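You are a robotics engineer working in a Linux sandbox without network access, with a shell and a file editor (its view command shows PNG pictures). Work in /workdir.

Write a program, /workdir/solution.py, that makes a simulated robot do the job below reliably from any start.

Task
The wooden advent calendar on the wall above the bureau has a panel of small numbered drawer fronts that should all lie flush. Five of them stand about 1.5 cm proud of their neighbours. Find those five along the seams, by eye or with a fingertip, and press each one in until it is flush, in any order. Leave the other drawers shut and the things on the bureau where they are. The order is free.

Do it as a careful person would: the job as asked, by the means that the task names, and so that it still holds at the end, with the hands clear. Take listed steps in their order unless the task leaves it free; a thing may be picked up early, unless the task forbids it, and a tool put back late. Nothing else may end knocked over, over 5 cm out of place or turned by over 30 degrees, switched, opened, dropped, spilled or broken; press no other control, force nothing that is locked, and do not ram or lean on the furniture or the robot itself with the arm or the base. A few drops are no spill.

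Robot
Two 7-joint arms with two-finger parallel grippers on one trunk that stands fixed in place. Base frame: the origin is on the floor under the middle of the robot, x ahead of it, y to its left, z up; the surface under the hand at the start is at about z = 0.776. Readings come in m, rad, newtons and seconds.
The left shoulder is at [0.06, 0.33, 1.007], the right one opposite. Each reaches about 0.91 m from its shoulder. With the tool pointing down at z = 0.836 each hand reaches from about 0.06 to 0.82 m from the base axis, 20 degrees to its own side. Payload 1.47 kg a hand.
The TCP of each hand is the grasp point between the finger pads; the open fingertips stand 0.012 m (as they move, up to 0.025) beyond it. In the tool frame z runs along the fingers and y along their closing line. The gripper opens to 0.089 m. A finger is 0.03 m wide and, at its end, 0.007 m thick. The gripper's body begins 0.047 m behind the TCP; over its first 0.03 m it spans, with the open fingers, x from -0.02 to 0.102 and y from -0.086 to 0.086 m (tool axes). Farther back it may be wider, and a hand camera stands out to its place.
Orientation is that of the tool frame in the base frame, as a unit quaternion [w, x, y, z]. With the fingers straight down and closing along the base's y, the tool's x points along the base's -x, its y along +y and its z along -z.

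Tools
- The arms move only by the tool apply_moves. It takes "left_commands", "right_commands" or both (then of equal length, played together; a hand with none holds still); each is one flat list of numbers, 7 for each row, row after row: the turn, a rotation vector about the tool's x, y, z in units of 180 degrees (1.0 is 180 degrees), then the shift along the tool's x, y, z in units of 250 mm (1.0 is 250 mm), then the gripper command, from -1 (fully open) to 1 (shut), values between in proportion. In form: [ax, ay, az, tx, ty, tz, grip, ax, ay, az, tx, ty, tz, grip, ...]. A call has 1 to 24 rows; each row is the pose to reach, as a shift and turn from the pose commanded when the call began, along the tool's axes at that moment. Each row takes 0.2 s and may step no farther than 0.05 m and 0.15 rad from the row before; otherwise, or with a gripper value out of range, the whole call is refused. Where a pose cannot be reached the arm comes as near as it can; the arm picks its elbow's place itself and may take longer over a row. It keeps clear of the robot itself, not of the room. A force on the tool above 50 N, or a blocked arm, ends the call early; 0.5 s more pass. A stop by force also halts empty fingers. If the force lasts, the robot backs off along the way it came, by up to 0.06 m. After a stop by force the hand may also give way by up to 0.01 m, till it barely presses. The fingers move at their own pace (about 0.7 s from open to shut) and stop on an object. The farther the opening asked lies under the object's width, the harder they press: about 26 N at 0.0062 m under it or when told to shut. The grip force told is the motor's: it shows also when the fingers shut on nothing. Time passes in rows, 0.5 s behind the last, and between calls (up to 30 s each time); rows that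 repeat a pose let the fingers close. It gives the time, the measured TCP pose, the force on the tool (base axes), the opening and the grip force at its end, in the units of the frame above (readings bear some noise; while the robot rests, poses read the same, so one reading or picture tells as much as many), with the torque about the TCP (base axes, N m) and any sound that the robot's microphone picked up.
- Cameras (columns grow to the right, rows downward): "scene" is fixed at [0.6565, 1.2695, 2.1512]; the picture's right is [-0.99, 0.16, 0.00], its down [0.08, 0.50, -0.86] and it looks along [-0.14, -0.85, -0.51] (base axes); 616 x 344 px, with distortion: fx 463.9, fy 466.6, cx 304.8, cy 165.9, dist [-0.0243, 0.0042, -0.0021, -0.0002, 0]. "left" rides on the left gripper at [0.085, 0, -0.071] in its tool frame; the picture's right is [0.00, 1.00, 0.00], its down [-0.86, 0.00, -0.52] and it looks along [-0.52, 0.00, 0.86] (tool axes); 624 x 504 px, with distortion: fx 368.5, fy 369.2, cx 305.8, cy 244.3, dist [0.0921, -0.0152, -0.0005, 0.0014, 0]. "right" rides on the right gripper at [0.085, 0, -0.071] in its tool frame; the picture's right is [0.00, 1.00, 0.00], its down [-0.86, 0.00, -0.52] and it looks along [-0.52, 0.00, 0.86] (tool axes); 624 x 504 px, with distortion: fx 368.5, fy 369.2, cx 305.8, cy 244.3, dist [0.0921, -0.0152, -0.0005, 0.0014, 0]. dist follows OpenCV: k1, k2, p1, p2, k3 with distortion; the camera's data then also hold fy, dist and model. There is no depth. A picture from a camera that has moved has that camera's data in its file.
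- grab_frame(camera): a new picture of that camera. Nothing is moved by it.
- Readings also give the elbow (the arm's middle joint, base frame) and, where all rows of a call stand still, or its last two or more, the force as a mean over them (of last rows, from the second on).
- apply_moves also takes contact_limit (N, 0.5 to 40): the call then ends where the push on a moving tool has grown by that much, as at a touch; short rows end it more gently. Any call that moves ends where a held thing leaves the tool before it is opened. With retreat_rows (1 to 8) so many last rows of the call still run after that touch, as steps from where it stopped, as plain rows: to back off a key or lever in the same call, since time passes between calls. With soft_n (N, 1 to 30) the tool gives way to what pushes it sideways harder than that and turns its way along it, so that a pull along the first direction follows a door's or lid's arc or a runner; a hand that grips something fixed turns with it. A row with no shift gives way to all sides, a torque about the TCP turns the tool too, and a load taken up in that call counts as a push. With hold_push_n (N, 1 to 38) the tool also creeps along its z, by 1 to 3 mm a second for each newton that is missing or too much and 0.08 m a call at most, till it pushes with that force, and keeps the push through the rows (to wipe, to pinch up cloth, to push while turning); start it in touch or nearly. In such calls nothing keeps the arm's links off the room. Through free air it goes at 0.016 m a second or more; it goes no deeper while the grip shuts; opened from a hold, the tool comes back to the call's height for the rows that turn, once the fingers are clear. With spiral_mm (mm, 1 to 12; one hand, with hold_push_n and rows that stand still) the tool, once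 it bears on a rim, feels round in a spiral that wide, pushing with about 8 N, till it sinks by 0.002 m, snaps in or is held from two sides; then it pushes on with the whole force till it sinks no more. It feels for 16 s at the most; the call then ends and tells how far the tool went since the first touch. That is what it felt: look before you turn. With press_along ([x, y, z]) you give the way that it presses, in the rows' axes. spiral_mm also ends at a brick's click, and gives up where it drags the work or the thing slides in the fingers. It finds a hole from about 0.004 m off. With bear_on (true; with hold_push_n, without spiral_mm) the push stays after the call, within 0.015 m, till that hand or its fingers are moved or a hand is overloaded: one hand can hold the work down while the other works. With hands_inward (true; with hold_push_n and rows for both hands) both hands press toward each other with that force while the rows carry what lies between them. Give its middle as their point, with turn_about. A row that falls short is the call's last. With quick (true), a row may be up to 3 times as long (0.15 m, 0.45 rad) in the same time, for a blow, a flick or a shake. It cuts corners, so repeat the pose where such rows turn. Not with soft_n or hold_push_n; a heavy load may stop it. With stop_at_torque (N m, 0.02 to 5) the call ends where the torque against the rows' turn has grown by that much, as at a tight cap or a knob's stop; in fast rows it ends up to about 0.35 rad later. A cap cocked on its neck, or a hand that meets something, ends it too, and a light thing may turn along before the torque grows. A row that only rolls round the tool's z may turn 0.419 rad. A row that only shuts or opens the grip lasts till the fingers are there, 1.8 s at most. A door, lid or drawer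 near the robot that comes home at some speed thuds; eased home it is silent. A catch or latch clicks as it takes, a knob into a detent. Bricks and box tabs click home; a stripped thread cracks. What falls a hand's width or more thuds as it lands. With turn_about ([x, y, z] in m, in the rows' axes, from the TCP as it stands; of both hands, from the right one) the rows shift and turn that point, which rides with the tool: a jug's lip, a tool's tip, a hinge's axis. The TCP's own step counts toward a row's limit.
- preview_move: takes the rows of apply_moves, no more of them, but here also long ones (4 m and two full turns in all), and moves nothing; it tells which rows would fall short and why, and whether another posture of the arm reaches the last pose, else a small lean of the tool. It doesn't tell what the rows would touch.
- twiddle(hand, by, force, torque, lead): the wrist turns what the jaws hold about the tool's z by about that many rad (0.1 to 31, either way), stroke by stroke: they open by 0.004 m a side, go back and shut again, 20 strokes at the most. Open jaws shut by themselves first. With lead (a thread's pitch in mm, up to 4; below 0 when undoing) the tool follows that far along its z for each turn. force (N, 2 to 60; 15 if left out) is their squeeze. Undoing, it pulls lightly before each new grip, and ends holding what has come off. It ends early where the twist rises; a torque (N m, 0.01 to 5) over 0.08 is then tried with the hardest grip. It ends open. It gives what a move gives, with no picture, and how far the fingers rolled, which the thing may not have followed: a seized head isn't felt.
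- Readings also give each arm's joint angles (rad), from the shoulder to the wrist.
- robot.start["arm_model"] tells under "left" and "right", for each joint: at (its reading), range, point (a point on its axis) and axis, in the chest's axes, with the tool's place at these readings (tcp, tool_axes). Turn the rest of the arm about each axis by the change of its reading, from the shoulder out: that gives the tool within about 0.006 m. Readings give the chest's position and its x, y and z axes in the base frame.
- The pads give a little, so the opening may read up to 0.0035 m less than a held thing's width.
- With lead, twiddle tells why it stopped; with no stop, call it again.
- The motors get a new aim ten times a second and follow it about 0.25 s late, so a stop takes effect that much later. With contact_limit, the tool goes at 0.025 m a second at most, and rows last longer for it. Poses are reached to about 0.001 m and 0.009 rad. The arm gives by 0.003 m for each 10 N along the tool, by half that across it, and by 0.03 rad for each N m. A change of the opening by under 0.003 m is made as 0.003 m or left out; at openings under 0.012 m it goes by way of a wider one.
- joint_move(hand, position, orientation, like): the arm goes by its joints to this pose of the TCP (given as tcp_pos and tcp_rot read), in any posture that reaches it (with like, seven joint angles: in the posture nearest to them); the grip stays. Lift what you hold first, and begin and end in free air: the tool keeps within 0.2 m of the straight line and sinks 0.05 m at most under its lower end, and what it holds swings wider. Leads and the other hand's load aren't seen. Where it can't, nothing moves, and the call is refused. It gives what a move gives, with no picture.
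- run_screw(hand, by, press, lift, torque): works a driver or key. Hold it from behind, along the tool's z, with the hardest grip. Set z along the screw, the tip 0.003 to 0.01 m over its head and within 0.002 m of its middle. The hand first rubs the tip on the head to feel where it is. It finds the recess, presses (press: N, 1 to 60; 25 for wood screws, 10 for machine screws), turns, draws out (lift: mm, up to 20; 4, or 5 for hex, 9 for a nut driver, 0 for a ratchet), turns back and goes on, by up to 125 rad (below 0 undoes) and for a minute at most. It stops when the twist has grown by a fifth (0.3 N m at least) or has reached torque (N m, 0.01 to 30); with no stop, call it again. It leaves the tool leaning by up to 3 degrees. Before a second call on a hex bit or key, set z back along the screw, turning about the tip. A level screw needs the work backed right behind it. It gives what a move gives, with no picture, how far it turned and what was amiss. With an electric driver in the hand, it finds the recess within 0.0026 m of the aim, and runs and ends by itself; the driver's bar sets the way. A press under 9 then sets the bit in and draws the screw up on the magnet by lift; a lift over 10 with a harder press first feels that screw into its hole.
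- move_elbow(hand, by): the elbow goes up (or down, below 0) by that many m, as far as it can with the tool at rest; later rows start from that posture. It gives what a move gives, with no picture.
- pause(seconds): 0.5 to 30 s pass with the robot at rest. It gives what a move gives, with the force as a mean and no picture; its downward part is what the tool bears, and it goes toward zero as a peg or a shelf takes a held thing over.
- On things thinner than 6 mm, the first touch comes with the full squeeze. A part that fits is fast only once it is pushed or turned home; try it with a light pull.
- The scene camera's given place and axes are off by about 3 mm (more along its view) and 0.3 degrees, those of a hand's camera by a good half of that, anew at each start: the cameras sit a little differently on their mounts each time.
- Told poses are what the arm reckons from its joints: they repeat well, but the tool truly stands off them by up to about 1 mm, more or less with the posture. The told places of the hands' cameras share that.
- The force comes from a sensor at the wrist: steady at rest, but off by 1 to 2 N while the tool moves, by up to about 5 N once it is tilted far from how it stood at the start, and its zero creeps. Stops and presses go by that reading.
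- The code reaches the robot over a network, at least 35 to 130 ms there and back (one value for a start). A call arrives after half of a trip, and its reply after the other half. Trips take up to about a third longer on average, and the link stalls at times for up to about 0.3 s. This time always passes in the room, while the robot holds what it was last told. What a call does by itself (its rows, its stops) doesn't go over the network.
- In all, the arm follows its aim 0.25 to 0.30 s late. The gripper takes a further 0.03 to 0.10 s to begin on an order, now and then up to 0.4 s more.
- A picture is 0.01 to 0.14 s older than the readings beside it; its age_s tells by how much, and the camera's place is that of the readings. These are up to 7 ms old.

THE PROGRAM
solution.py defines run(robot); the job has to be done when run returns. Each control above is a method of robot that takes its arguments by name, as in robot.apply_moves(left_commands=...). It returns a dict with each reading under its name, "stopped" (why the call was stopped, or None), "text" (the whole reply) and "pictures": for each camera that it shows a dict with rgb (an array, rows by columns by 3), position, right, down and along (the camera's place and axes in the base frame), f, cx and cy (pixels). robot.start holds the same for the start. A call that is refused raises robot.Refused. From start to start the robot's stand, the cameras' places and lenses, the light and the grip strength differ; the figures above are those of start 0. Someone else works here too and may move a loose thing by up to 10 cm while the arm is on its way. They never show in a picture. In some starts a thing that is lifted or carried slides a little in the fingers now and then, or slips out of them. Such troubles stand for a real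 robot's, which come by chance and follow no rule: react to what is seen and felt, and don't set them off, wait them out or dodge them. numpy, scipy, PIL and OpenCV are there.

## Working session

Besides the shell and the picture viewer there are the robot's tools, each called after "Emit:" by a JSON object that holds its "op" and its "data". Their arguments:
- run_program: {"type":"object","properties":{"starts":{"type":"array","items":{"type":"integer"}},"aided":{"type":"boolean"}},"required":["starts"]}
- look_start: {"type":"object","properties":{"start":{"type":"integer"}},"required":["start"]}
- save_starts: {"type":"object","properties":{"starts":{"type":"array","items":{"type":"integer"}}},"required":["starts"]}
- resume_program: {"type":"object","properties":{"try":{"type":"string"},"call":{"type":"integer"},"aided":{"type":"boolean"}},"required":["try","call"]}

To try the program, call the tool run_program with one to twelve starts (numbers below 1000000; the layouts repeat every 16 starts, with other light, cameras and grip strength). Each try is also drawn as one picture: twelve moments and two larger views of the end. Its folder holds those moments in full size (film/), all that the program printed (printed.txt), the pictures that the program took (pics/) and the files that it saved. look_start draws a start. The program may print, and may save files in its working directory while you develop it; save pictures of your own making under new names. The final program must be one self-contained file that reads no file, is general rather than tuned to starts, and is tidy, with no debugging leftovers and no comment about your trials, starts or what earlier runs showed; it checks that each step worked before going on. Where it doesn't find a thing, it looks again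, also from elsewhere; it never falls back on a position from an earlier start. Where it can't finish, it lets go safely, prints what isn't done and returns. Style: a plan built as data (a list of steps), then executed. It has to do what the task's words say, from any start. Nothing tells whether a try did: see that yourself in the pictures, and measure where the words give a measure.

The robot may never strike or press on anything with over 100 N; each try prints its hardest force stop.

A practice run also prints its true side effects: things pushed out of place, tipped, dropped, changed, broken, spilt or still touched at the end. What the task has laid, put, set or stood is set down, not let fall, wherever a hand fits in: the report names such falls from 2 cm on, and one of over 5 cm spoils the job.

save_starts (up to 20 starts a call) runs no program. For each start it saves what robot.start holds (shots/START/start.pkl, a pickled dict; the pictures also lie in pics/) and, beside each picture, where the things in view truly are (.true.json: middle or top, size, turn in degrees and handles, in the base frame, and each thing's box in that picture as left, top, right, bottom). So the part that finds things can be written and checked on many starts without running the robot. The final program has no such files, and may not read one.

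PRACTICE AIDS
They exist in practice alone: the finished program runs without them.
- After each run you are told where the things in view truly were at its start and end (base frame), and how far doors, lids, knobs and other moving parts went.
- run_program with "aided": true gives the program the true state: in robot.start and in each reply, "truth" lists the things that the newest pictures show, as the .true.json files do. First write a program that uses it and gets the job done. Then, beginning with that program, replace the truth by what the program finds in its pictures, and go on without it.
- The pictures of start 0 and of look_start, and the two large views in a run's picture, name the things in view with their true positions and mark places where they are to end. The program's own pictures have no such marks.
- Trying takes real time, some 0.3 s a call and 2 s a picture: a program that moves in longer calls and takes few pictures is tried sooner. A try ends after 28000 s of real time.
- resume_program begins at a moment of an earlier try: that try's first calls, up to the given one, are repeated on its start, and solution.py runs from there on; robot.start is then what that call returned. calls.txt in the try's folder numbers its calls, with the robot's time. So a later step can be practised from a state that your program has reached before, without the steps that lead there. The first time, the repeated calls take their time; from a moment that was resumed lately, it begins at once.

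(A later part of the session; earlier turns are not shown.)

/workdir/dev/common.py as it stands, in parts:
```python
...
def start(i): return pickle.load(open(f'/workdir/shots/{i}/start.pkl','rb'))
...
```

View /workdir/pics/z.png

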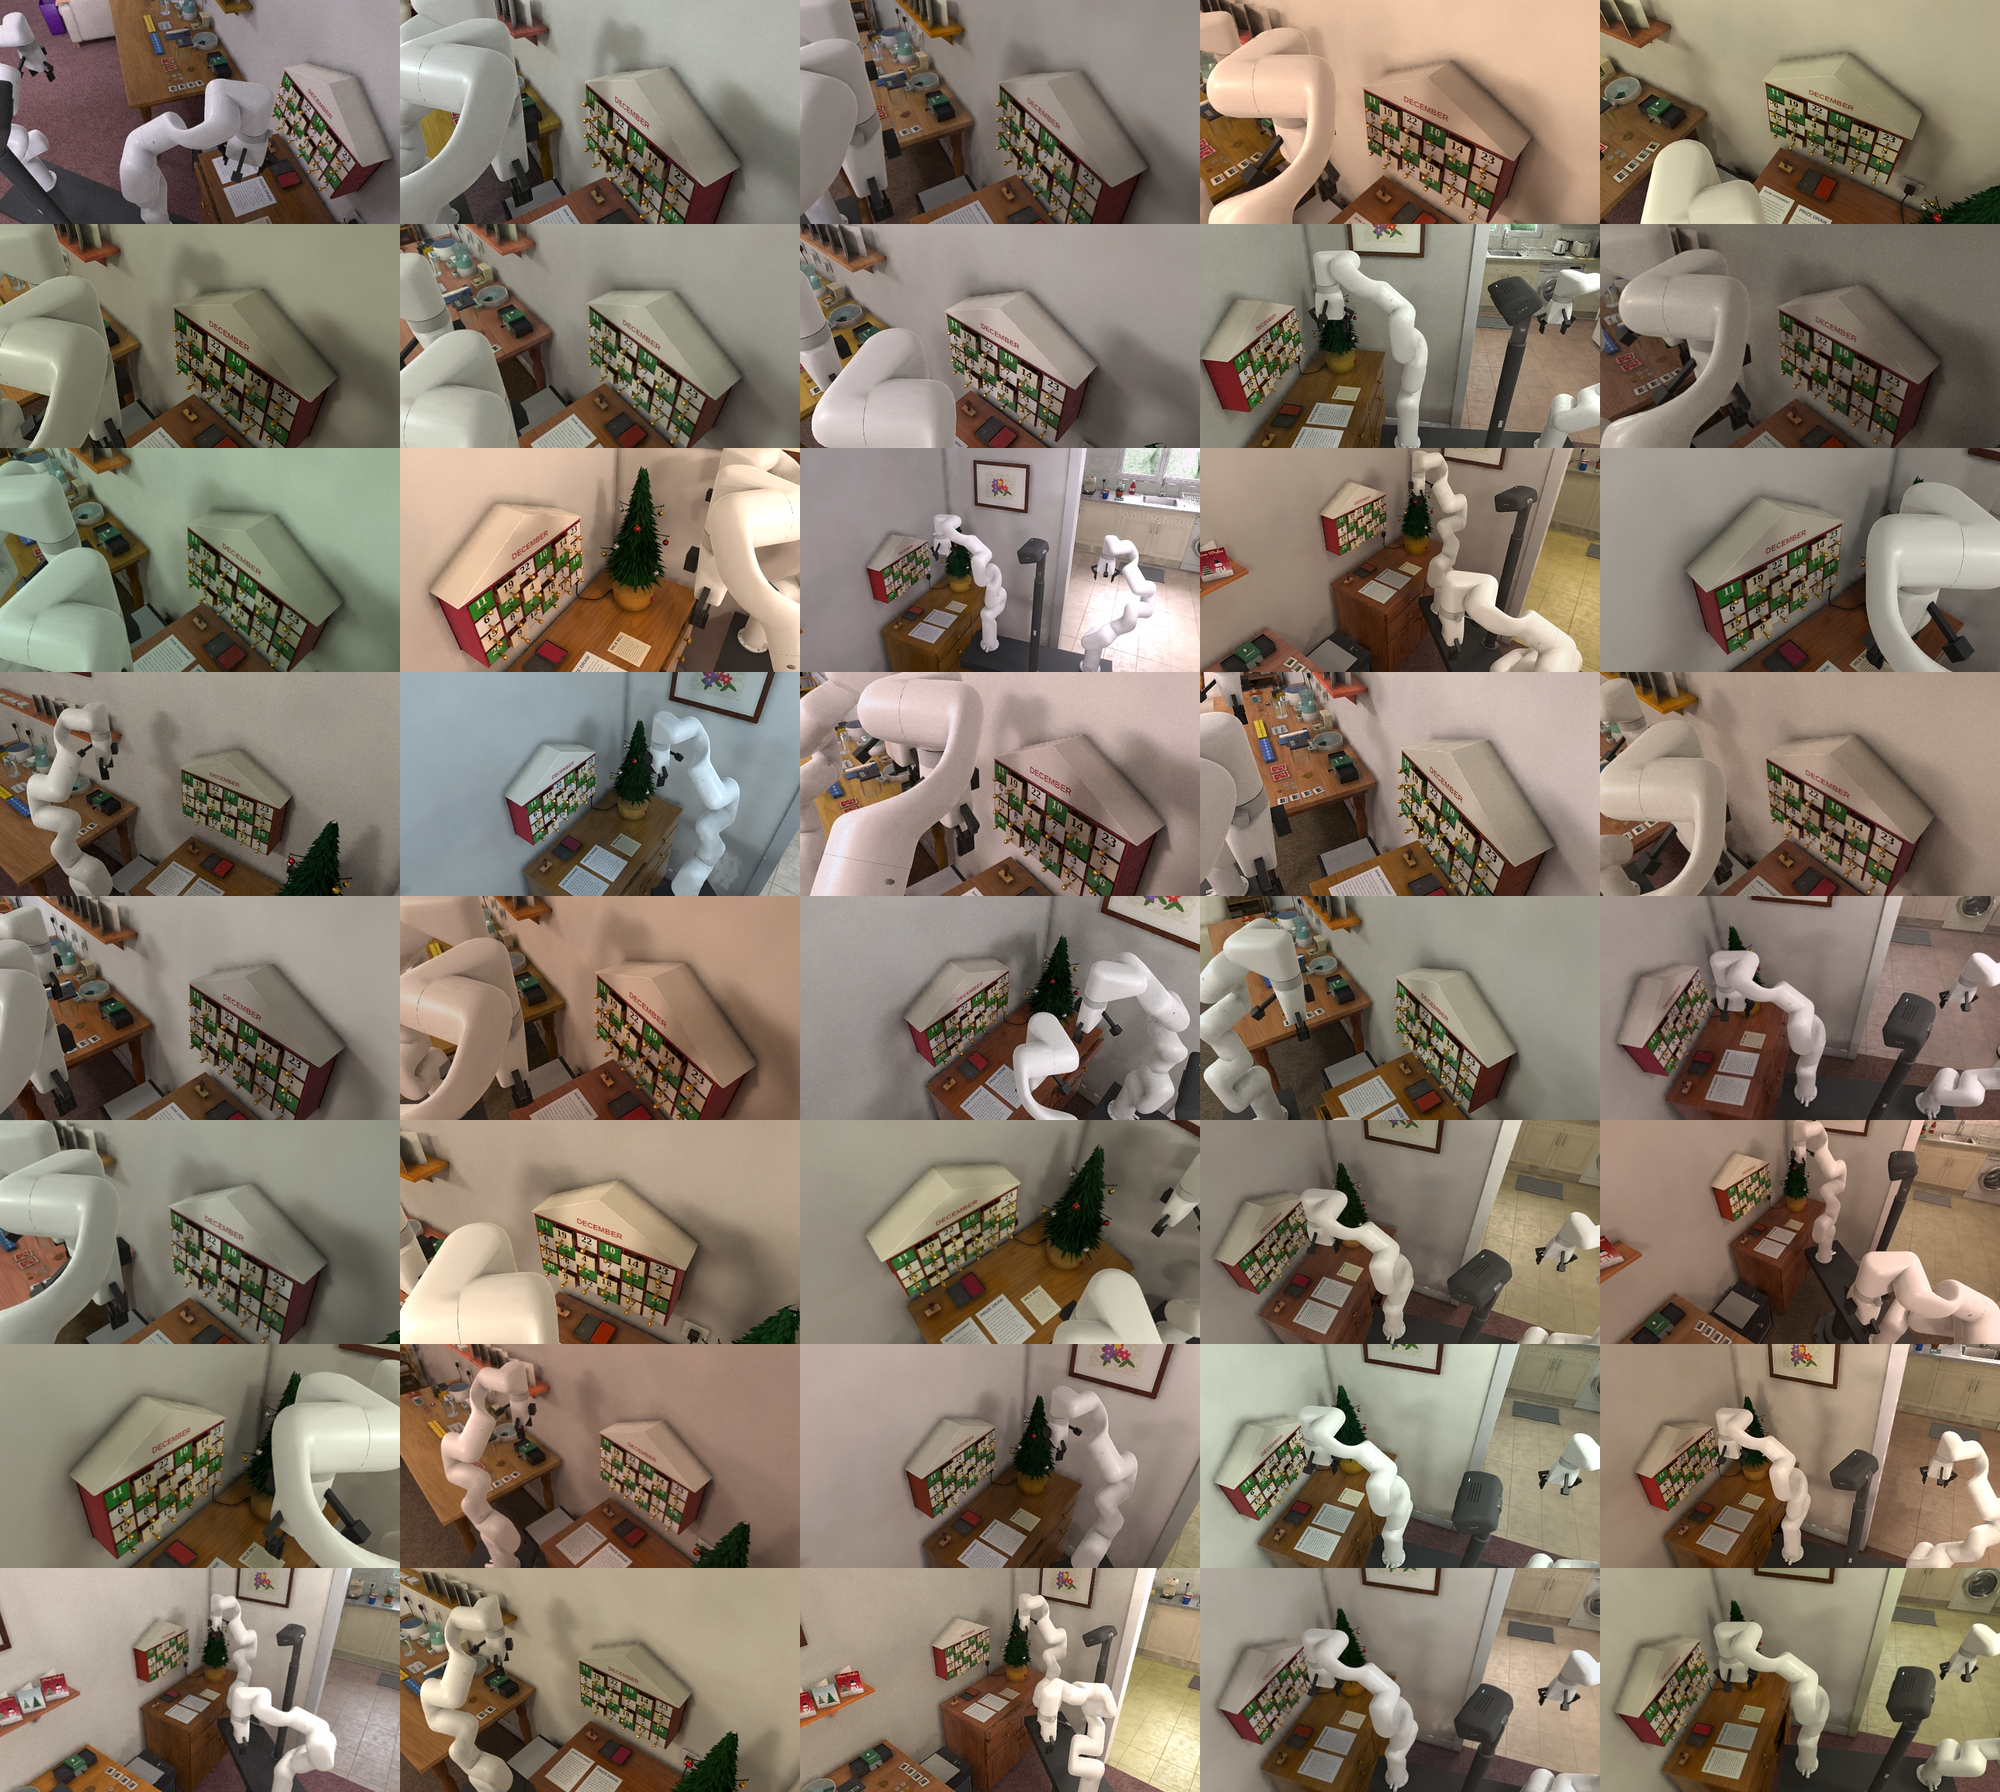

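```bash
cd /workdir; cat > solution.py <<'EOF'
import numpy as np, pickle
from scipy.spatial.transform import Rotation as Rot
from scipy.optimize import least_squares
np.set_printoptions(precision=4,suppress=True,linewidth=200)
NUM=[[11,19,22,10,14,23],[6,24,4,7,13,5],[15,8,2,18,3,16],[20,9,12,21,17,1]]
RC={n:(r,c) for r,row in enumerate(NUM) for c,n in enumerate(row)}
UP=np.array([0,0,1.])
def true_pose(T):
    D=[(RC[int(t['name'].split()[-1])],t) for t in T if t['name'].startswith('advent drawer')]
    def res(p):
        n=np.array([np.cos(p[3]),np.sin(p[3]),0]);u=np.array([n[1],-n[0],0])
        return np.concatenate([p[:3]+u*(c-2.5)*.078+np.array([0,0,(1.5-r)*.062])-n*t['now']-t['centre'] for (r,c),t in D])
    t=D[0][1]
    return least_squares(res,[*t['centre'],np.arctan2(-t['axis'][1],-t['axis'][0])]).x,[rc for rc,t in D if t['now']>.005]
def aim(h,d):
    z=np.array([np.cos(d)*np.cos(h),np.cos(d)*np.sin(h),-np.sin(d)]);y=np.array([np.sin(h),-np.cos(h),0])
    return Rot.from_matrix(np.c_[np.cross(y,z),y,z])
class Arm:
    def __init__(s,robot,side):
        s.robot=robot;s.side=side;s.r=robot.start;s.grip=-1
        m=robot.start['arm_model'][side];s.m=m
        s.sh=np.array(robot.start['chest position'])+m['point'][0]
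    @property
    def pos(s): return np.array(s.r[s.side+'_tcp_pos'])
    @property
    def rot(s): return Rot.from_quat(s.r[s.side+'_tcp_rot'],scalar_first=True)
    def rel(s,shift,turn=(0,0,0),step=.03,ast=.12,**kw):
        shift=np.array(shift,float);turn=np.array(turn,float)
        n=int(max(1,np.ceil(np.linalg.norm(shift)/step),np.ceil(np.linalg.norm(turn)/ast)));n=min(n,24)
        rows=[x for k in range(1,n+1) for x in [*(turn*k/n/np.pi),*(shift*k/n/.25),s.grip]]
        s.r=s.robot.apply_moves(**{s.side+'_commands':[float(x) for x in rows]},**kw)
    def go(s,p,R,tag='',**kw):
        s.rel(s.rot.inv().apply(p-s.pos),(s.rot.inv()*R).as_rotvec(),**kw)
        print(tag,s.side,'err %.4f %.3f'%(np.linalg.norm(p-s.pos),(s.rot.inv()*R).magnitude()),'q',s.r[s.side+'_joint angles'],'el',s.r[s.side+'_elbow'],s.r['stopped'])
def run(robot):
    T=robot.start['truth']
    if isinstance(T,dict): print(T.keys()); T=T['things']
    p,proud=true_pose(T);yaw=p[3]
    n=np.array([np.cos(yaw),np.sin(yaw),0]);u=np.array([n[1],-n[0],0]);A=np.array([u,UP,-n])
    O=p[:3]-n*.05+UP*.011
    W=lambda a,b,c:O+np.array([a,b,c])@A
    L=lambda x:A@(x-O)
    arm,other=sorted([Arm(robot,'left'),Arm(robot,'right')],key=lambda a:np.linalg.norm(a.sh-O))
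    d=other.pos-other.sh;az=np.arctan2(d[1],d[0])
    if abs(az)>.2:
        goal=.3*np.sign(other.sh[1])
        other.go(other.sh+[.27*np.cos(goal),.27*np.sin(goal),d[2]],Rot.from_rotvec(UP*(goal-az))*other.rot,'park')
    sg=np.sign(np.dot(arm.m['axis'][6],arm.m['tool_axes'][2]))
    arm.rel([0,0,0],[0,0,-sg*arm.m['at'][6]],ast=.2)
    print(arm.r['text'],arm.r['pictures'].keys())
    pics=[]
    for (cu,cv,cw,dip) in [(0,.24,.24,25),(-.11,.18,.22,14),(.11,.18,.22,14),(0,.12,.2,0),(.11,.06,.2,-8),(0,.06,.2,-8),(-.11,.06,.2,-8)]:
        c=W(cu,cv,cw);d=c-arm.sh
        h=yaw+np.clip(np.arctan2(d[1],d[0])-yaw,-.3,.3)
        R=aim(h,np.radians(dip))
        arm.go(c-R.apply([.085,0,-.071]),R,'view')
        pics.append(robot.grab_frame(camera=arm.side)['pictures'][arm.side])
    pickle.dump(dict(pics=pics,pose=p,proud=proud),open('views.pkl','wb'))
    arm.grip=1
    for r,c in sorted(set(proud)):
        t=W((c-2.5)*.078,(1.5-r)*.062+.02,0);d=t-arm.sh
        R=aim(yaw+np.clip(np.arctan2(d[1],d[0])-yaw,-.17,.17),0)
        arm.go(t-n*.075-R.apply([0,0,.025]),R,'pre')
        arm.go(t-n*.03-R.apply([0,0,.025]),R,'near',contact_limit=5,step=.005)
        robot.grab_frame(camera=arm.side)
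        f0=np.array(arm.r[arm.side+'_wrist_force'])
        for k in range(22):
            arm.rel(R.inv().apply(n*.002),step=.001)
            f=A@(np.array(arm.r[arm.side+'_wrist_force'])-f0)
            print('   ',NUM[r][c],L(arm.pos+arm.rot.apply([0,0,.025])),f,arm.r['stopped'],[x['now'] for x in arm.r['truth'] if x['name']=='advent drawer %d'%NUM[r][c]],[l for l in arm.r['text'].split('\n') if 'sound' in l or 'heard' in l])
            if f[2]>30:break
        robot.grab_frame(camera=arm.side)
        arm.rel(R.inv().apply(-n*.08))
EOF
```

```text
(no output)
```

Emit:
{"op": "run_program", "data": {"starts": [1], "aided": true}}

```text
start 1: the program ran to its end; ended at 163 s after 151 calls; force stops 0; side effects: none; picture: runs/004_start1/film.png
truly, at the start (base frame, m): advent drawer 9 middle [0.626, 0.018, 1.039], slid to 0.015 (shut 0.0, open 0.09); advent drawer 18 middle [0.623, -0.138, 1.101], slid to 0.015 (shut 0.0, open 0.09); advent drawer 4 middle [0.624, -0.06, 1.163], slid to 0.015 (shut 0.0, open 0.09); advent drawer 14 middle [0.621, -0.216, 1.225], slid to 0.015 (shut 0.0, open 0.09); advent drawer 19 middle [0.626, 0.018, 1.225], slid to 0.015 (shut 0.0, open 0.09); foil-wrapped chocolate middle [0.619, 0.019, 1.225], turned -1.0 degrees; advent drawer 11 middle [0.643, 0.096, 1.225], slid to 0.0 (shut 0.0, open 0.09); foil-wrapped chocolate middle [0.614, -0.215, 1.225], turned -1.0 degrees; advent drawer 10 middle [0.638, -0.138, 1.225], slid to 0.0 (shut 0.0, open 0.09); advent drawer 6 middle [0.643, 0.096, 1.163], slid to 0.0 (shut 0.0, open 0.09); advent drawer 22 middle [0.639, -0.06, 1.225], slid to 0.0 (shut 0.0, open 0.09); advent drawer 24 middle [0.641, 0.018, 1.163], slid to 0.0 (shut 0.0, open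 0.09); foil-wrapped chocolate middle [0.627, -0.294, 1.225], turned -1.0 degrees; advent drawer 23 middle [0.634, -0.294, 1.225], slid to 0.0 (shut 0.0, open 0.09); advent drawer 7 middle [0.638, -0.138, 1.163], slid to 0.0 (shut 0.0, open 0.09); advent drawer 13 middle [0.636, -0.216, 1.163], slid to 0.0 (shut 0.0, open 0.09)
truly, at the end (base frame, m): advent drawer 9 middle [0.641, 0.018, 1.039], slid to -0.0 (shut 0.0, open 0.09); advent drawer 18 middle [0.638, -0.138, 1.101], slid to -0.0 (shut 0.0, open 0.09); advent drawer 4 middle [0.639, -0.06, 1.163], slid to -0.0 (shut 0.0, open 0.09); advent drawer 14 middle [0.636, -0.216, 1.225], slid to -0.0 (shut 0.0, open 0.09); advent drawer 19 middle [0.641, 0.018, 1.225], slid to -0.0 (shut 0.0, open 0.09); advent drawer 8 middle [0.641, 0.018, 1.101], slid to 0.0 (shut 0.0, open 0.09); foil-wrapped chocolate middle [0.632, -0.06, 1.039], turned -1.0 degrees; advent drawer 2 middle [0.639, -0.06, 1.101], slid to 0.0 (shut 0.0, open 0.09); advent drawer 12 middle [0.639, -0.06, 1.039], slid to 0.0 (shut 0.0, open 0.09); advent drawer 15 middle [0.643, 0.096, 1.101], slid to 0.0 (shut 0.0, open 0.09); advent drawer 20 middle [0.643, 0.096, 1.039], slid to 0.0 (shut 0.0, open 0.09); advent drawer 24 middle [0.641, 0.018, 1.163], slid to 0.0 (shut 0.0, open 0.09); advent drawer 6 middle [0.643, 0.096, 1.163], slid to 0.0 (shut 0.0, open 0.09); foil-wrapped chocolate middle [0.63, -0.138, 1.039], turned -1.0 degrees; advent drawer 21 middle [0.638, -0.138, 1.039], slid to 0.0 (shut 0.0, open 0.09); advent drawer 22 middle [0.639, -0.06, 1.225], slid to 0.0 (shut 0.0, open 0.09)
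truly, parts that move: advent drawer 9 slides from 0 (shut) to 90 (open) mm: 15 at the start, -0 to 15 on the way, -0 at the end; advent drawer 18 slides from 0 (shut) to 90 (open) mm: 15 at the start, -0 to 15 on the way, -0 at the end; advent drawer 4 slides from 0 (shut) to 90 (open) mm: 15 at the start, -0 to 15 on the way, -0 at the end; advent drawer 14 slides from 0 (shut) to 90 (open) mm: 15 at the start, -0 to 15 on the way, -0 at the end; advent drawer 19 slides from 0 (shut) to 90 (open) mm: 15 at the start, -0 to 15 on the way, -0 at the end; advent drawer 11 slides from 0 (shut) to 90 (open) mm: 0 at the start, 0 to 0 on the way, 0 at the end; advent drawer 10 slides from 0 (shut) to 90 (open) mm: 0 at the start, 0 to 0 on the way, 0 at the end; advent drawer 6 slides from 0 (shut) to 90 (open) mm: 0 at the start, 0 to 0 on the way, 0 at the end
 [1.2895 0.5    4.0727] None [0.0063] []
    18 [ 0.0389 -0.0107  0.0002] [1.5917 0.5    4.1661] None [0.0047] []
    18 [ 0.0388 -0.0107 -0.0018] [0.8853 0.5    3.8815] None [0.0026] []
    18 [ 0.039  -0.0108 -0.0034] [1.2917 0.4    4.1727] None [0.0008] []
    18 [ 0.0389 -0.0107 -0.0043] [2.0858 0.9    8.4563] None [-0.0] []
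    18 [ 0.0389 -0.0107 -0.0044] [ 2.8302  1.5    15.0416] None [-0.0] []
    18 [ 0.0389 -0.0108 -0.0045] [ 3.7221  2.     19.2231] None [-0.0] []
    18 [ 0.0389 -0.0108 -0.0046] [ 4.4643  3.1    25.7084] None [-0.0] []
    18 [ 0.0389 -0.0108 -0.0046] [ 5.5605  3.8    30.0854] None [-0.0] []
pre right err 0.0014 0.002 q [-0.888, -1.037, 1.747, 2.443, 0.885, -0.555, 0.382] el [-0.062, -0.098, 1.148] None
near right err 0.0014 0.003 q [-1.073, -0.988, 1.791, 2.354, 0.754, -0.609, 0.428] el [-0.0152, -0.0849, 1.1591] None
    9 [-0.1171 -0.0713  0.0284] [-0.2977  0.      0.1065] None [0.015] []
    9 [-0.1177 -0.072   0.0257] [ 0.1    -0.4    -0.0022] None [0.015] []
    9 [-0.1179 -0.0722  0.024 ] [-0.1934 -0.1     0.3043] None [0.015] []
    9 [-0.1173 -0.0723  0.0217] [ 0.0022 -0.2     0.1   ] None [0.015] []
    9 [-0.1177 -0.072   0.02  ] [-0.2087 -0.2    -0.3955] None [0.015] []
    9 [-0.1175 -0.0718  0.0178] [ 0.0044 -0.3     0.2   ] None [0.015] []
    9 [-0.1177 -0.0721  0.0161] [-0.1956 -0.3     0.2043] None [0.015] []
    9 [-0.1172 -0.072   0.0135] [-0.2043 -0.4    -0.1956] None [0.015] []
    9 [-0.1176 -0.0717  0.0116] [ 0.0956 -0.2    -0.2021] None [0.015] []
    9 [-0.1172 -0.0717  0.0108] [ 1.0589 -0.2     2.6774] None [0.0149] []
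    9 [-0.1172 -0.0719  0.0089] [ 1.5566 -0.1     2.5665] None [0.0131] []
    9 [-0.1172 -0.0718  0.0069] [ 1.8653 -0.1     2.9598] None [0.0108] []
    9 [-0.1175 -0.0718  0.0047] [1.3588 0.1    2.6709] None [0.0088] []
    9 [-0.1176 -0.072   0.0029] [ 1.4588 -0.3     2.6687] None [0.0069] []
    9 [-0.1173 -0.0717  0.0011] [ 1.3545 -0.1     2.4709] None [0.0051] []
    9 [-0.1174 -0.0717 -0.0014] [ 1.2611 -0.5     2.773 ] None [0.0028] []
    9 [-0.1175 -0.0718 -0.0032] [ 1.1567 -0.5     2.5753] None [0.0009] ['heard: thud']
    9 [-0.1172 -0.0717 -0.0041] [ 1.7004 -0.4     4.5638] None [-0.0] []
    9 [-0.1173 -0.0717 -0.0043] [ 3.738  -0.1    10.8207] None [-0.0] []
    9 [-0.1174 -0.0717 -0.0044] [ 4.7232  0.2    14.7   ] None [-0.0] []
    9 [-0.1173 -0.0717 -0.0045] [ 6.1434  0.7    20.1702] None [-0.0] []
    9 [-0.1173 -0.0717 -0.0045] [ 7.1527  0.6    25.1493] None [-0.0] []
```

```bash
cd /workdir/runs/004_start1; ls . pics; grep -v '^    ' printed.txt | cut -c1-190; grep -E '^    19|heard' printed.txt; python3 -c "
from PIL import Image
import glob
F=sorted(glob.glob('pics/*right.png'))[1:13]
M=Image.new('RGB',(624*3,504*4))
for k,f in enumerate(F): M.paste(Image.open(f),(k%3*624,k//3*504))
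M.save('../../pics/z.png')"
```

```text
.:
calls.txt
film
film.png
pics
printed.txt
solution.py
views.pkl

pics:
000_left.json
000_left.png
000_right.json
000_right.png
000_scene.json
000_scene.png
005_right.json
005_right.png
007_right.json
007_right.png
010_right.json
010_right.png
012_right.json
012_right.png
014_right.json
014_right.png
016_right.json
016_right.png
019_right.json
019_right.png
022_right.json
022_right.png
050_right.json
050_right.png
055_right.json
055_right.png
082_right.json
082_right.png
087_right.json
087_right.png
114_right.json
114_right.png
119_right.json
119_right.png
146_right.json
146_right.png
150_right.json
150_right.png
176_right.json
176_right.png
park left err 0.0006 0.007 q [0.288, -0.264, -0.37, 1.101, -0.129, 2.283, -2.217] el [0.037, 0.357, 1.3031] None
time_s: 6.2
left_tcp_pos: [0.3176, 0.4094, 1.3381]
left_tcp_rot: [0.001, -0.513, 0.859, 0.002]
left_wrist_force: [-0.2, -0.2, 0.3]
left_moment: [0.03, -0.05, -0.02]
left_gripper_width: 0.0887
left_finger_force: 0.0
left_joint angles: [0.29, -0.264, -0.368, 1.101, -0.131, 2.283, -2.217]
left_elbow: [0.0371, 0.3561, 1.3031]
right_tcp_pos: [0.2803, -0.1551, 1.338]
right_tcp_rot: [0.001, 0.937, 0.349, 0.0]
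right_wrist_force: [0.0, -0.2, -0.2]
right_moment: [0.02, 0.0, 0.0]
right_gripper_width: 0.0887
right_finger_force: 0.0
right_joint angles: [0.536, -0.201, 0.096, 1.068, 0.023, 2.271, -0.068]
right_elbow: [0.0509, -0.3292, 1.3052]
right joints allow a turn about the tool's z of: [3.142, -3.142]
chest position: [-0.0001, -0.0, 1.007]
chest axes: [[1.0, 0.0, 0.0], [0.0, 1.0, 0.0], [0.0, 0.0, 1.0]] dict_keys([])
view right err 0.0005 0.002 q [0.316, -0.915, 0.325, 2.398, -0.195, 0.555, 0.501] el [-0.1369, -0.3769, 1.225] None
view right err 0.0004 0.007 q [-0.175, -0.813, 0.836, 2.403, -0.293, 0.094, 0.892] el [-0.1191, -0.2589, 1.2339] None
view right err 0.0007 0.006 q [0.302, -1.059, 0.024, 2.796, -0.372, 0.087, 0.394] el [-0.16, -0.3969, 1.1961] None
view right err 0.0006 0.007 q [-0.49, -0.909, 0.949, 2.763, -0.077, -0.583, 0.766] el [-0.107, -0.1919, 1.211] None
view right err 0.0004 0.009 q [-0.96, -0.665, 1.168, 2.944, -0.059, -1.292, 0.639] el [0.0051, -0.1669, 1.2501] None
view right err 0.0014 0.007 q [-0.813, -0.874, 1.414, 2.779, 0.319, -0.951, 0.667] el [-0.053, -0.1349, 1.2008] None
view right err 0.0002 0.006 q [-0.831, -1.112, 1.581, 2.498, 0.586, -0.649, 0.656] el [-0.078, -0.1001, 1.136] None
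pre right err 0.0007 0.002 q [-0.7, -0.981, 1.194, 2.288, 0.447, -0.147, 0.443] el [-0.087, -0.1431, 1.186] None
near right err 0.0001 0.006 q [-0.857, -0.888, 1.285, 2.194, 0.41, -0.209, 0.442] el [-0.0449, -0.132, 1.2028] None
pre right err 0.0009 0.005 q [-0.03, -0.724, 0.281, 2.73, 0.068, -0.447, 0.122] el [-0.0963, -0.311, 1.2599] None
near right err 0.0009 0.004 q [-0.098, -0.536, 0.318, 2.609, 0.07, -0.517, 0.099] el [-0.0439, -0.3032, 1.2841] None
pre right err 0.0012 0.004 q [-0.578, -0.829, 1.19, 2.569, 0.545, -0.452, 0.281] el [-0.0829, -0.1779, 1.2189] None
near right err 0.0009 0.004 q [-0.771, -0.703, 1.293, 2.468, 0.471, -0.527, 0.279] el [-0.033, -0.169, 1.2399] None
pre right err 0.0006 0.006 q [-0.578, -0.632, 1.126, 2.822, 0.361, -0.808, 0.33] el [-0.044, -0.2059, 1.257] None
near right err 0.0011 0.006 q [-0.834, -0.504, 1.293, 2.686, 0.33, -0.857, 0.279] el [0.011, -0.2009, 1.2711] None
pre right err 0.0014 0.002 q [-0.888, -1.037, 1.747, 2.443, 0.885, -0.555, 0.382] el [-0.062, -0.098, 1.148] None
near right err 0.0014 0.003 q [-1.073, -0.988, 1.791, 2.354, 0.754, -0.609, 0.428] el [-0.0152, -0.0849, 1.1591] None
    19 [-0.1173  0.1135  0.0284] [-0.0044 -0.3    -0.2   ] None [0.015] []
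    19 [-0.1173  0.1134  0.0261] [ 0.1956 -0.4    -0.2043] None [0.015] []
    19 [-0.1176  0.1134  0.0246] [ 0.1978 -0.5    -0.1044] None [0.015] []
    19 [-0.1171  0.1135  0.0221] [-0.0978 -0.5     0.1022] None [0.015] []
    19 [-0.1174  0.1134  0.0207] [-0.0088 -0.7    -0.3999] None [0.015] []
    19 [-0.1174  0.1129  0.0183] [-0.4065 -0.4    -0.2912] None [0.015] []
    19 [-0.117   0.113   0.0159] [ 0.0978 -0.6    -0.1022] None [0.015] []
    19 [-0.1172  0.1129  0.0147] [-0.1022 -0.4    -0.0978] None [0.015] []
    19 [-0.1175  0.113   0.0117] [-0.3999 -0.5     0.0088] None [0.015] []
    19 [-0.1178  0.1132  0.0107] [ 1.2391 -0.6     1.7733] None [0.0147] []
    19 [-0.1177  0.1132  0.0085] [ 0.8327 -0.3     1.4821] None [0.0124] []
    19 [-0.1178  0.1132  0.0067] [-0.2649 -0.5     1.6062] None [0.0108] []
    19 [-0.1177  0.113   0.0048] [-0.7713 -0.5     1.3172] None [0.0089] []
    19 [-0.1177  0.1129  0.0022] [-0.2758 -0.4     1.1063] None [0.0062] []
    19 [-0.1177  0.1131  0.0004] [ 0.7349 -0.5     1.5843] None [0.0044] []
    19 [-0.1175  0.1131 -0.0018] [ 0.2262 -0.9     1.1953] None [0.0024] []
    19 [-0.1176  0.1131 -0.0038] [ 0.8349 -0.5     1.5821] None [0.0004] []
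    19 [-0.1178  0.113  -0.0042] [ 1.183 -0.9    3.775] None [-0.0] []
    19 [-0.1178  0.113  -0.0044] [ 3.0899 -1.3     8.6344] None [-0.0] []
    19 [-0.1178  0.113  -0.0045] [ 4.2729 -1.8    12.4094] None [-0.0] []
    19 [-0.1178  0.1129 -0.0046] [ 5.8996 -2.3    18.1751] None [-0.0] []
    19 [-0.1177  0.113  -0.0047] [ 8.5611 -3.2    25.5186] None [-0.0] []
    9 [-0.1175 -0.0718 -0.0032] [ 1.1567 -0.5     2.5753] None [0.0009] ['heard: thud']
```

View /workdir/pics/z.png

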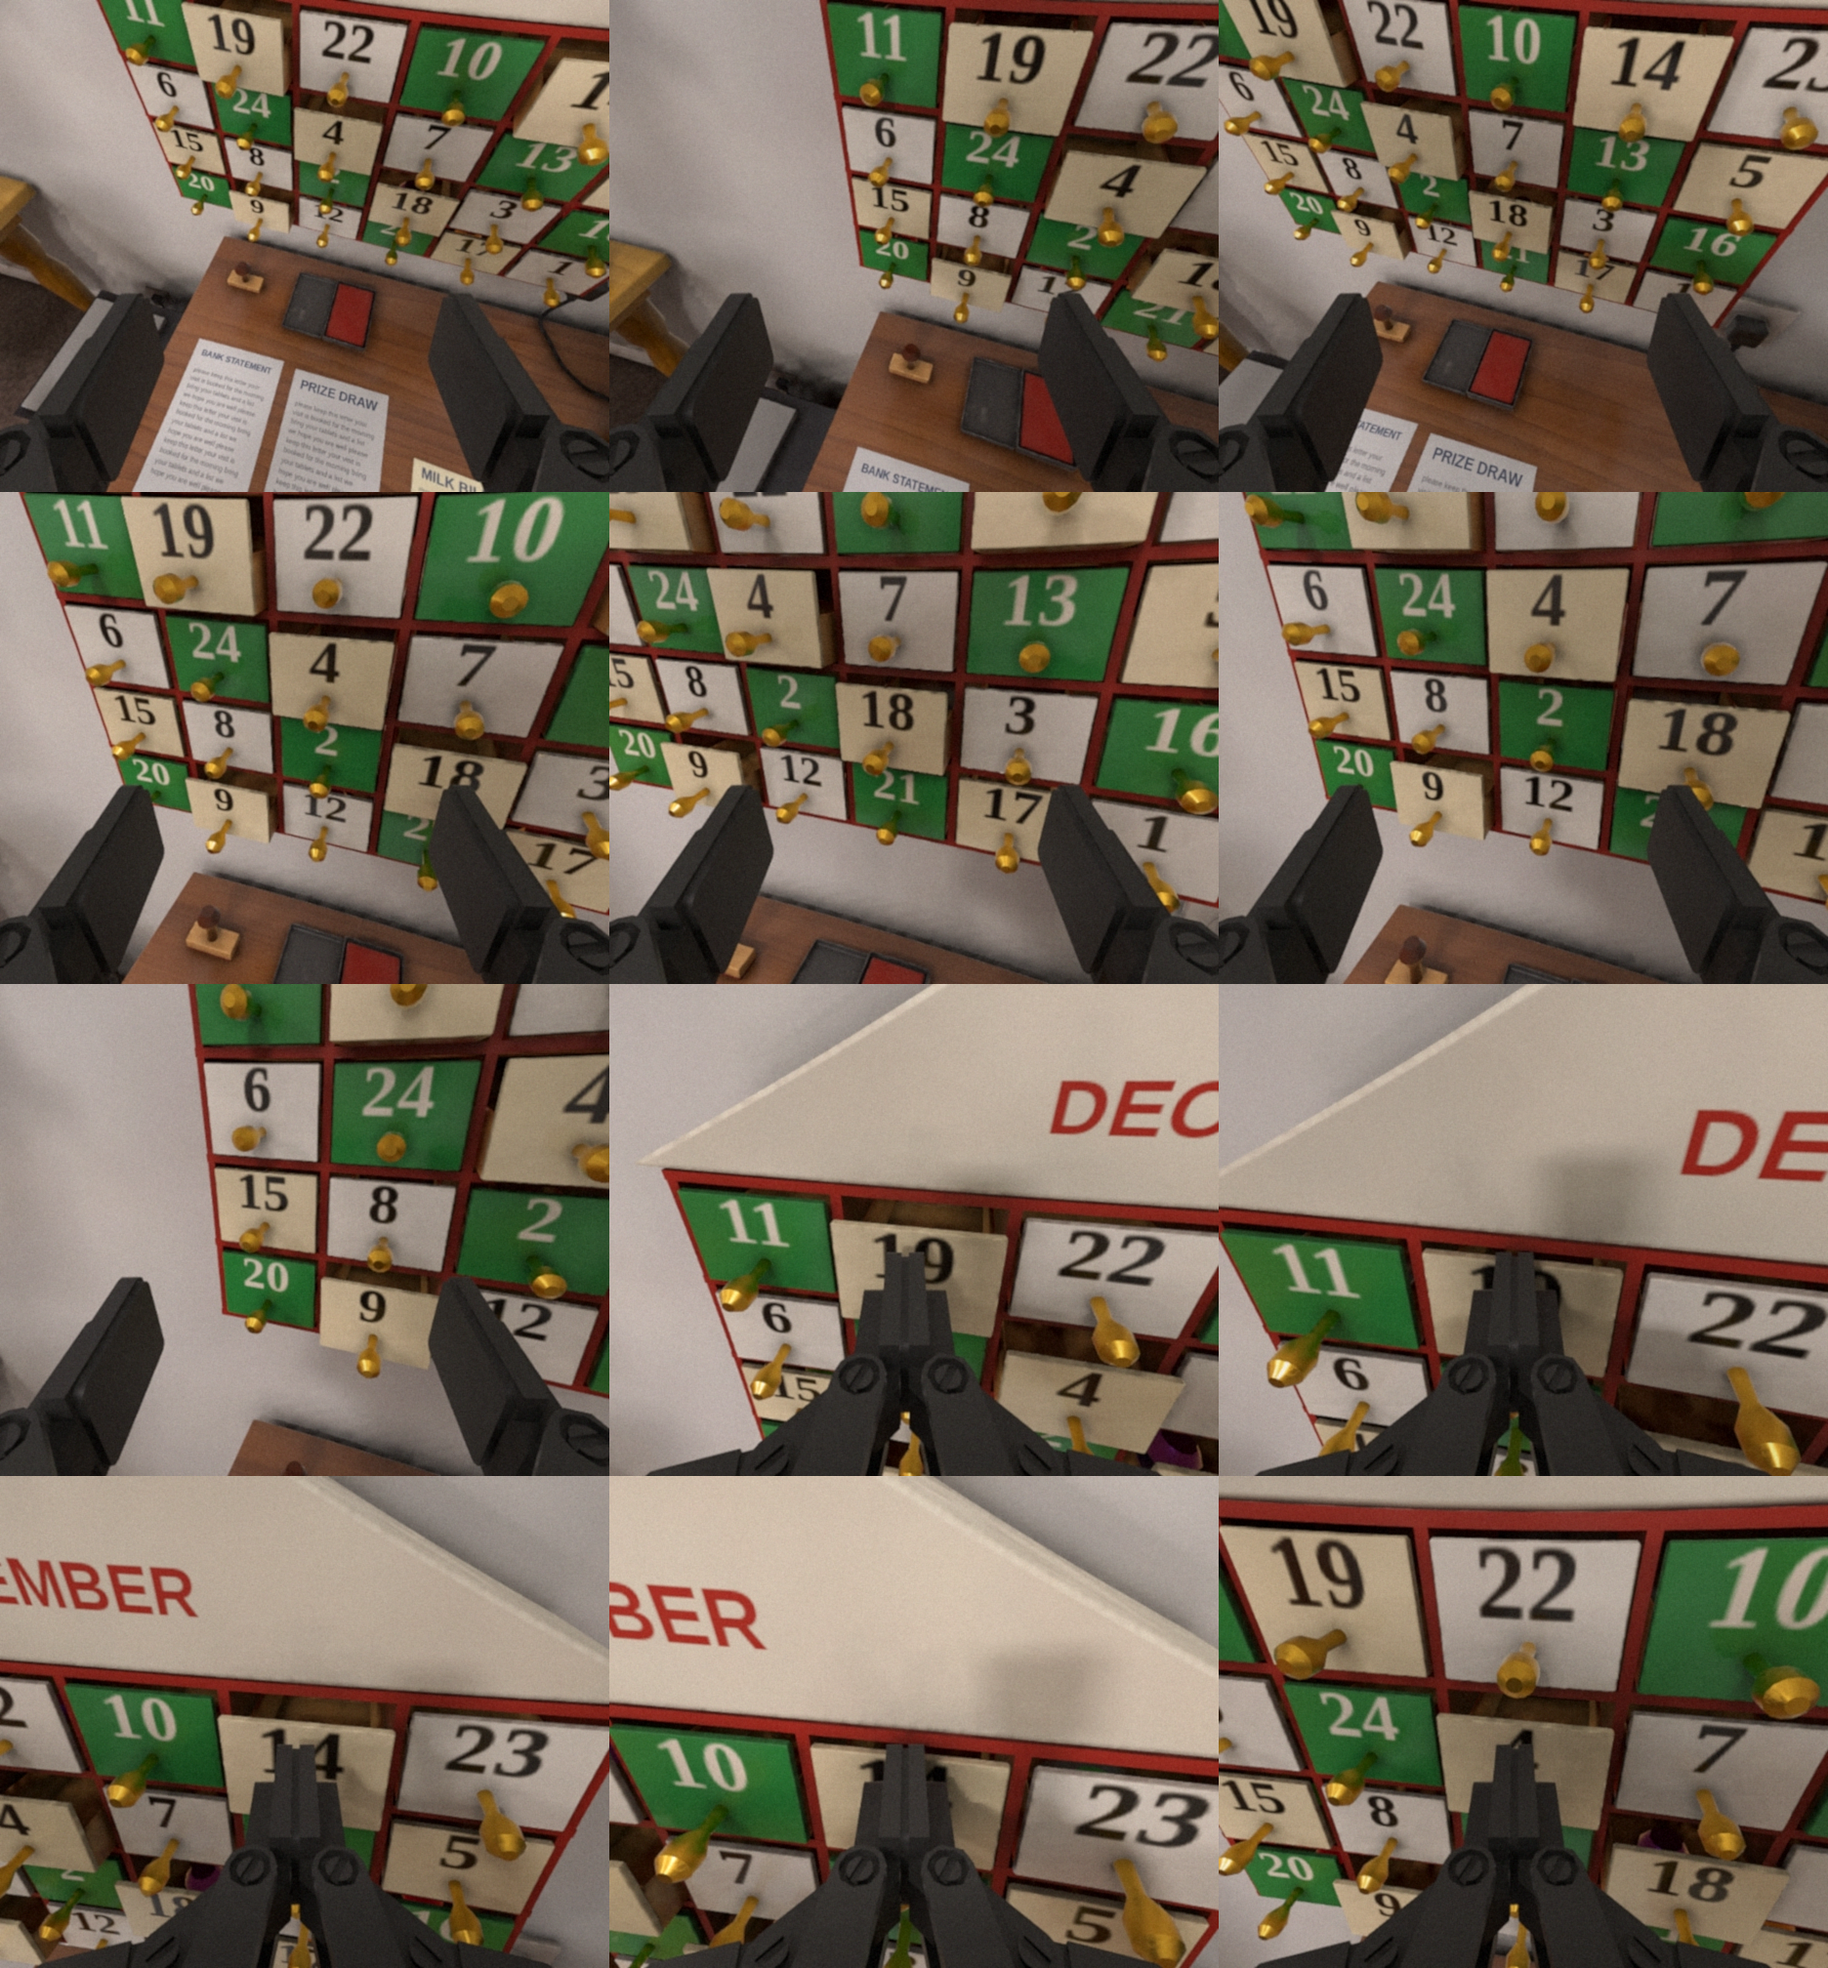

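```bash
cd /workdir; cp solution.py dev/aided1.py; python3 - <<'EOF'
s=open('solution.py').read()
s=s[:s.index("    arm.grip=1")]
s=s.replace("O=p[:3]-n*.05","O=p[:3]-n*.045").replace("    print(arm.r['text'],arm.r['pictures'].keys())\n","")
a=s.index("    for (cu,cv,cw,dip)");b=s.index("        R=aim(h,np.radians(dip))")
s=s[:a]+"""    for (cu,cv,cw,dip) in [(0,.24,.28,18),(-.13,.18,.22,8),(.13,.18,.22,8),(.13,.10,.21,-9),(0,.10,.21,-9),(-.13,.10,.21,-9),(-.13,.01,.18,-6),(0,.01,.18,-6),(.13,.01,.18,-6)]:
        c=W(cu,cv,0);d=c-arm.sh
        lean=np.clip(np.arctan2(d[1],d[0])-yaw,-.2,.2);h=yaw+lean
        c=W(cu+cw*np.tan(lean),cv,cw)
"""+s[b:]
s=s.replace("print(tag,s.side,","LOG.append(str((tag,s.side,").replace("s.r[s.side+'_elbow'],s.r['stopped'])","s.r[s.side+'_elbow'],s.r['stopped'])))").replace("UP=np","LOG=[]\nUP=np")
s+="    open('log.txt','w').write('\\n'.join(LOG))\n"
open('solution.py','w').write(s)
EOF
```

```text
(no output)
```

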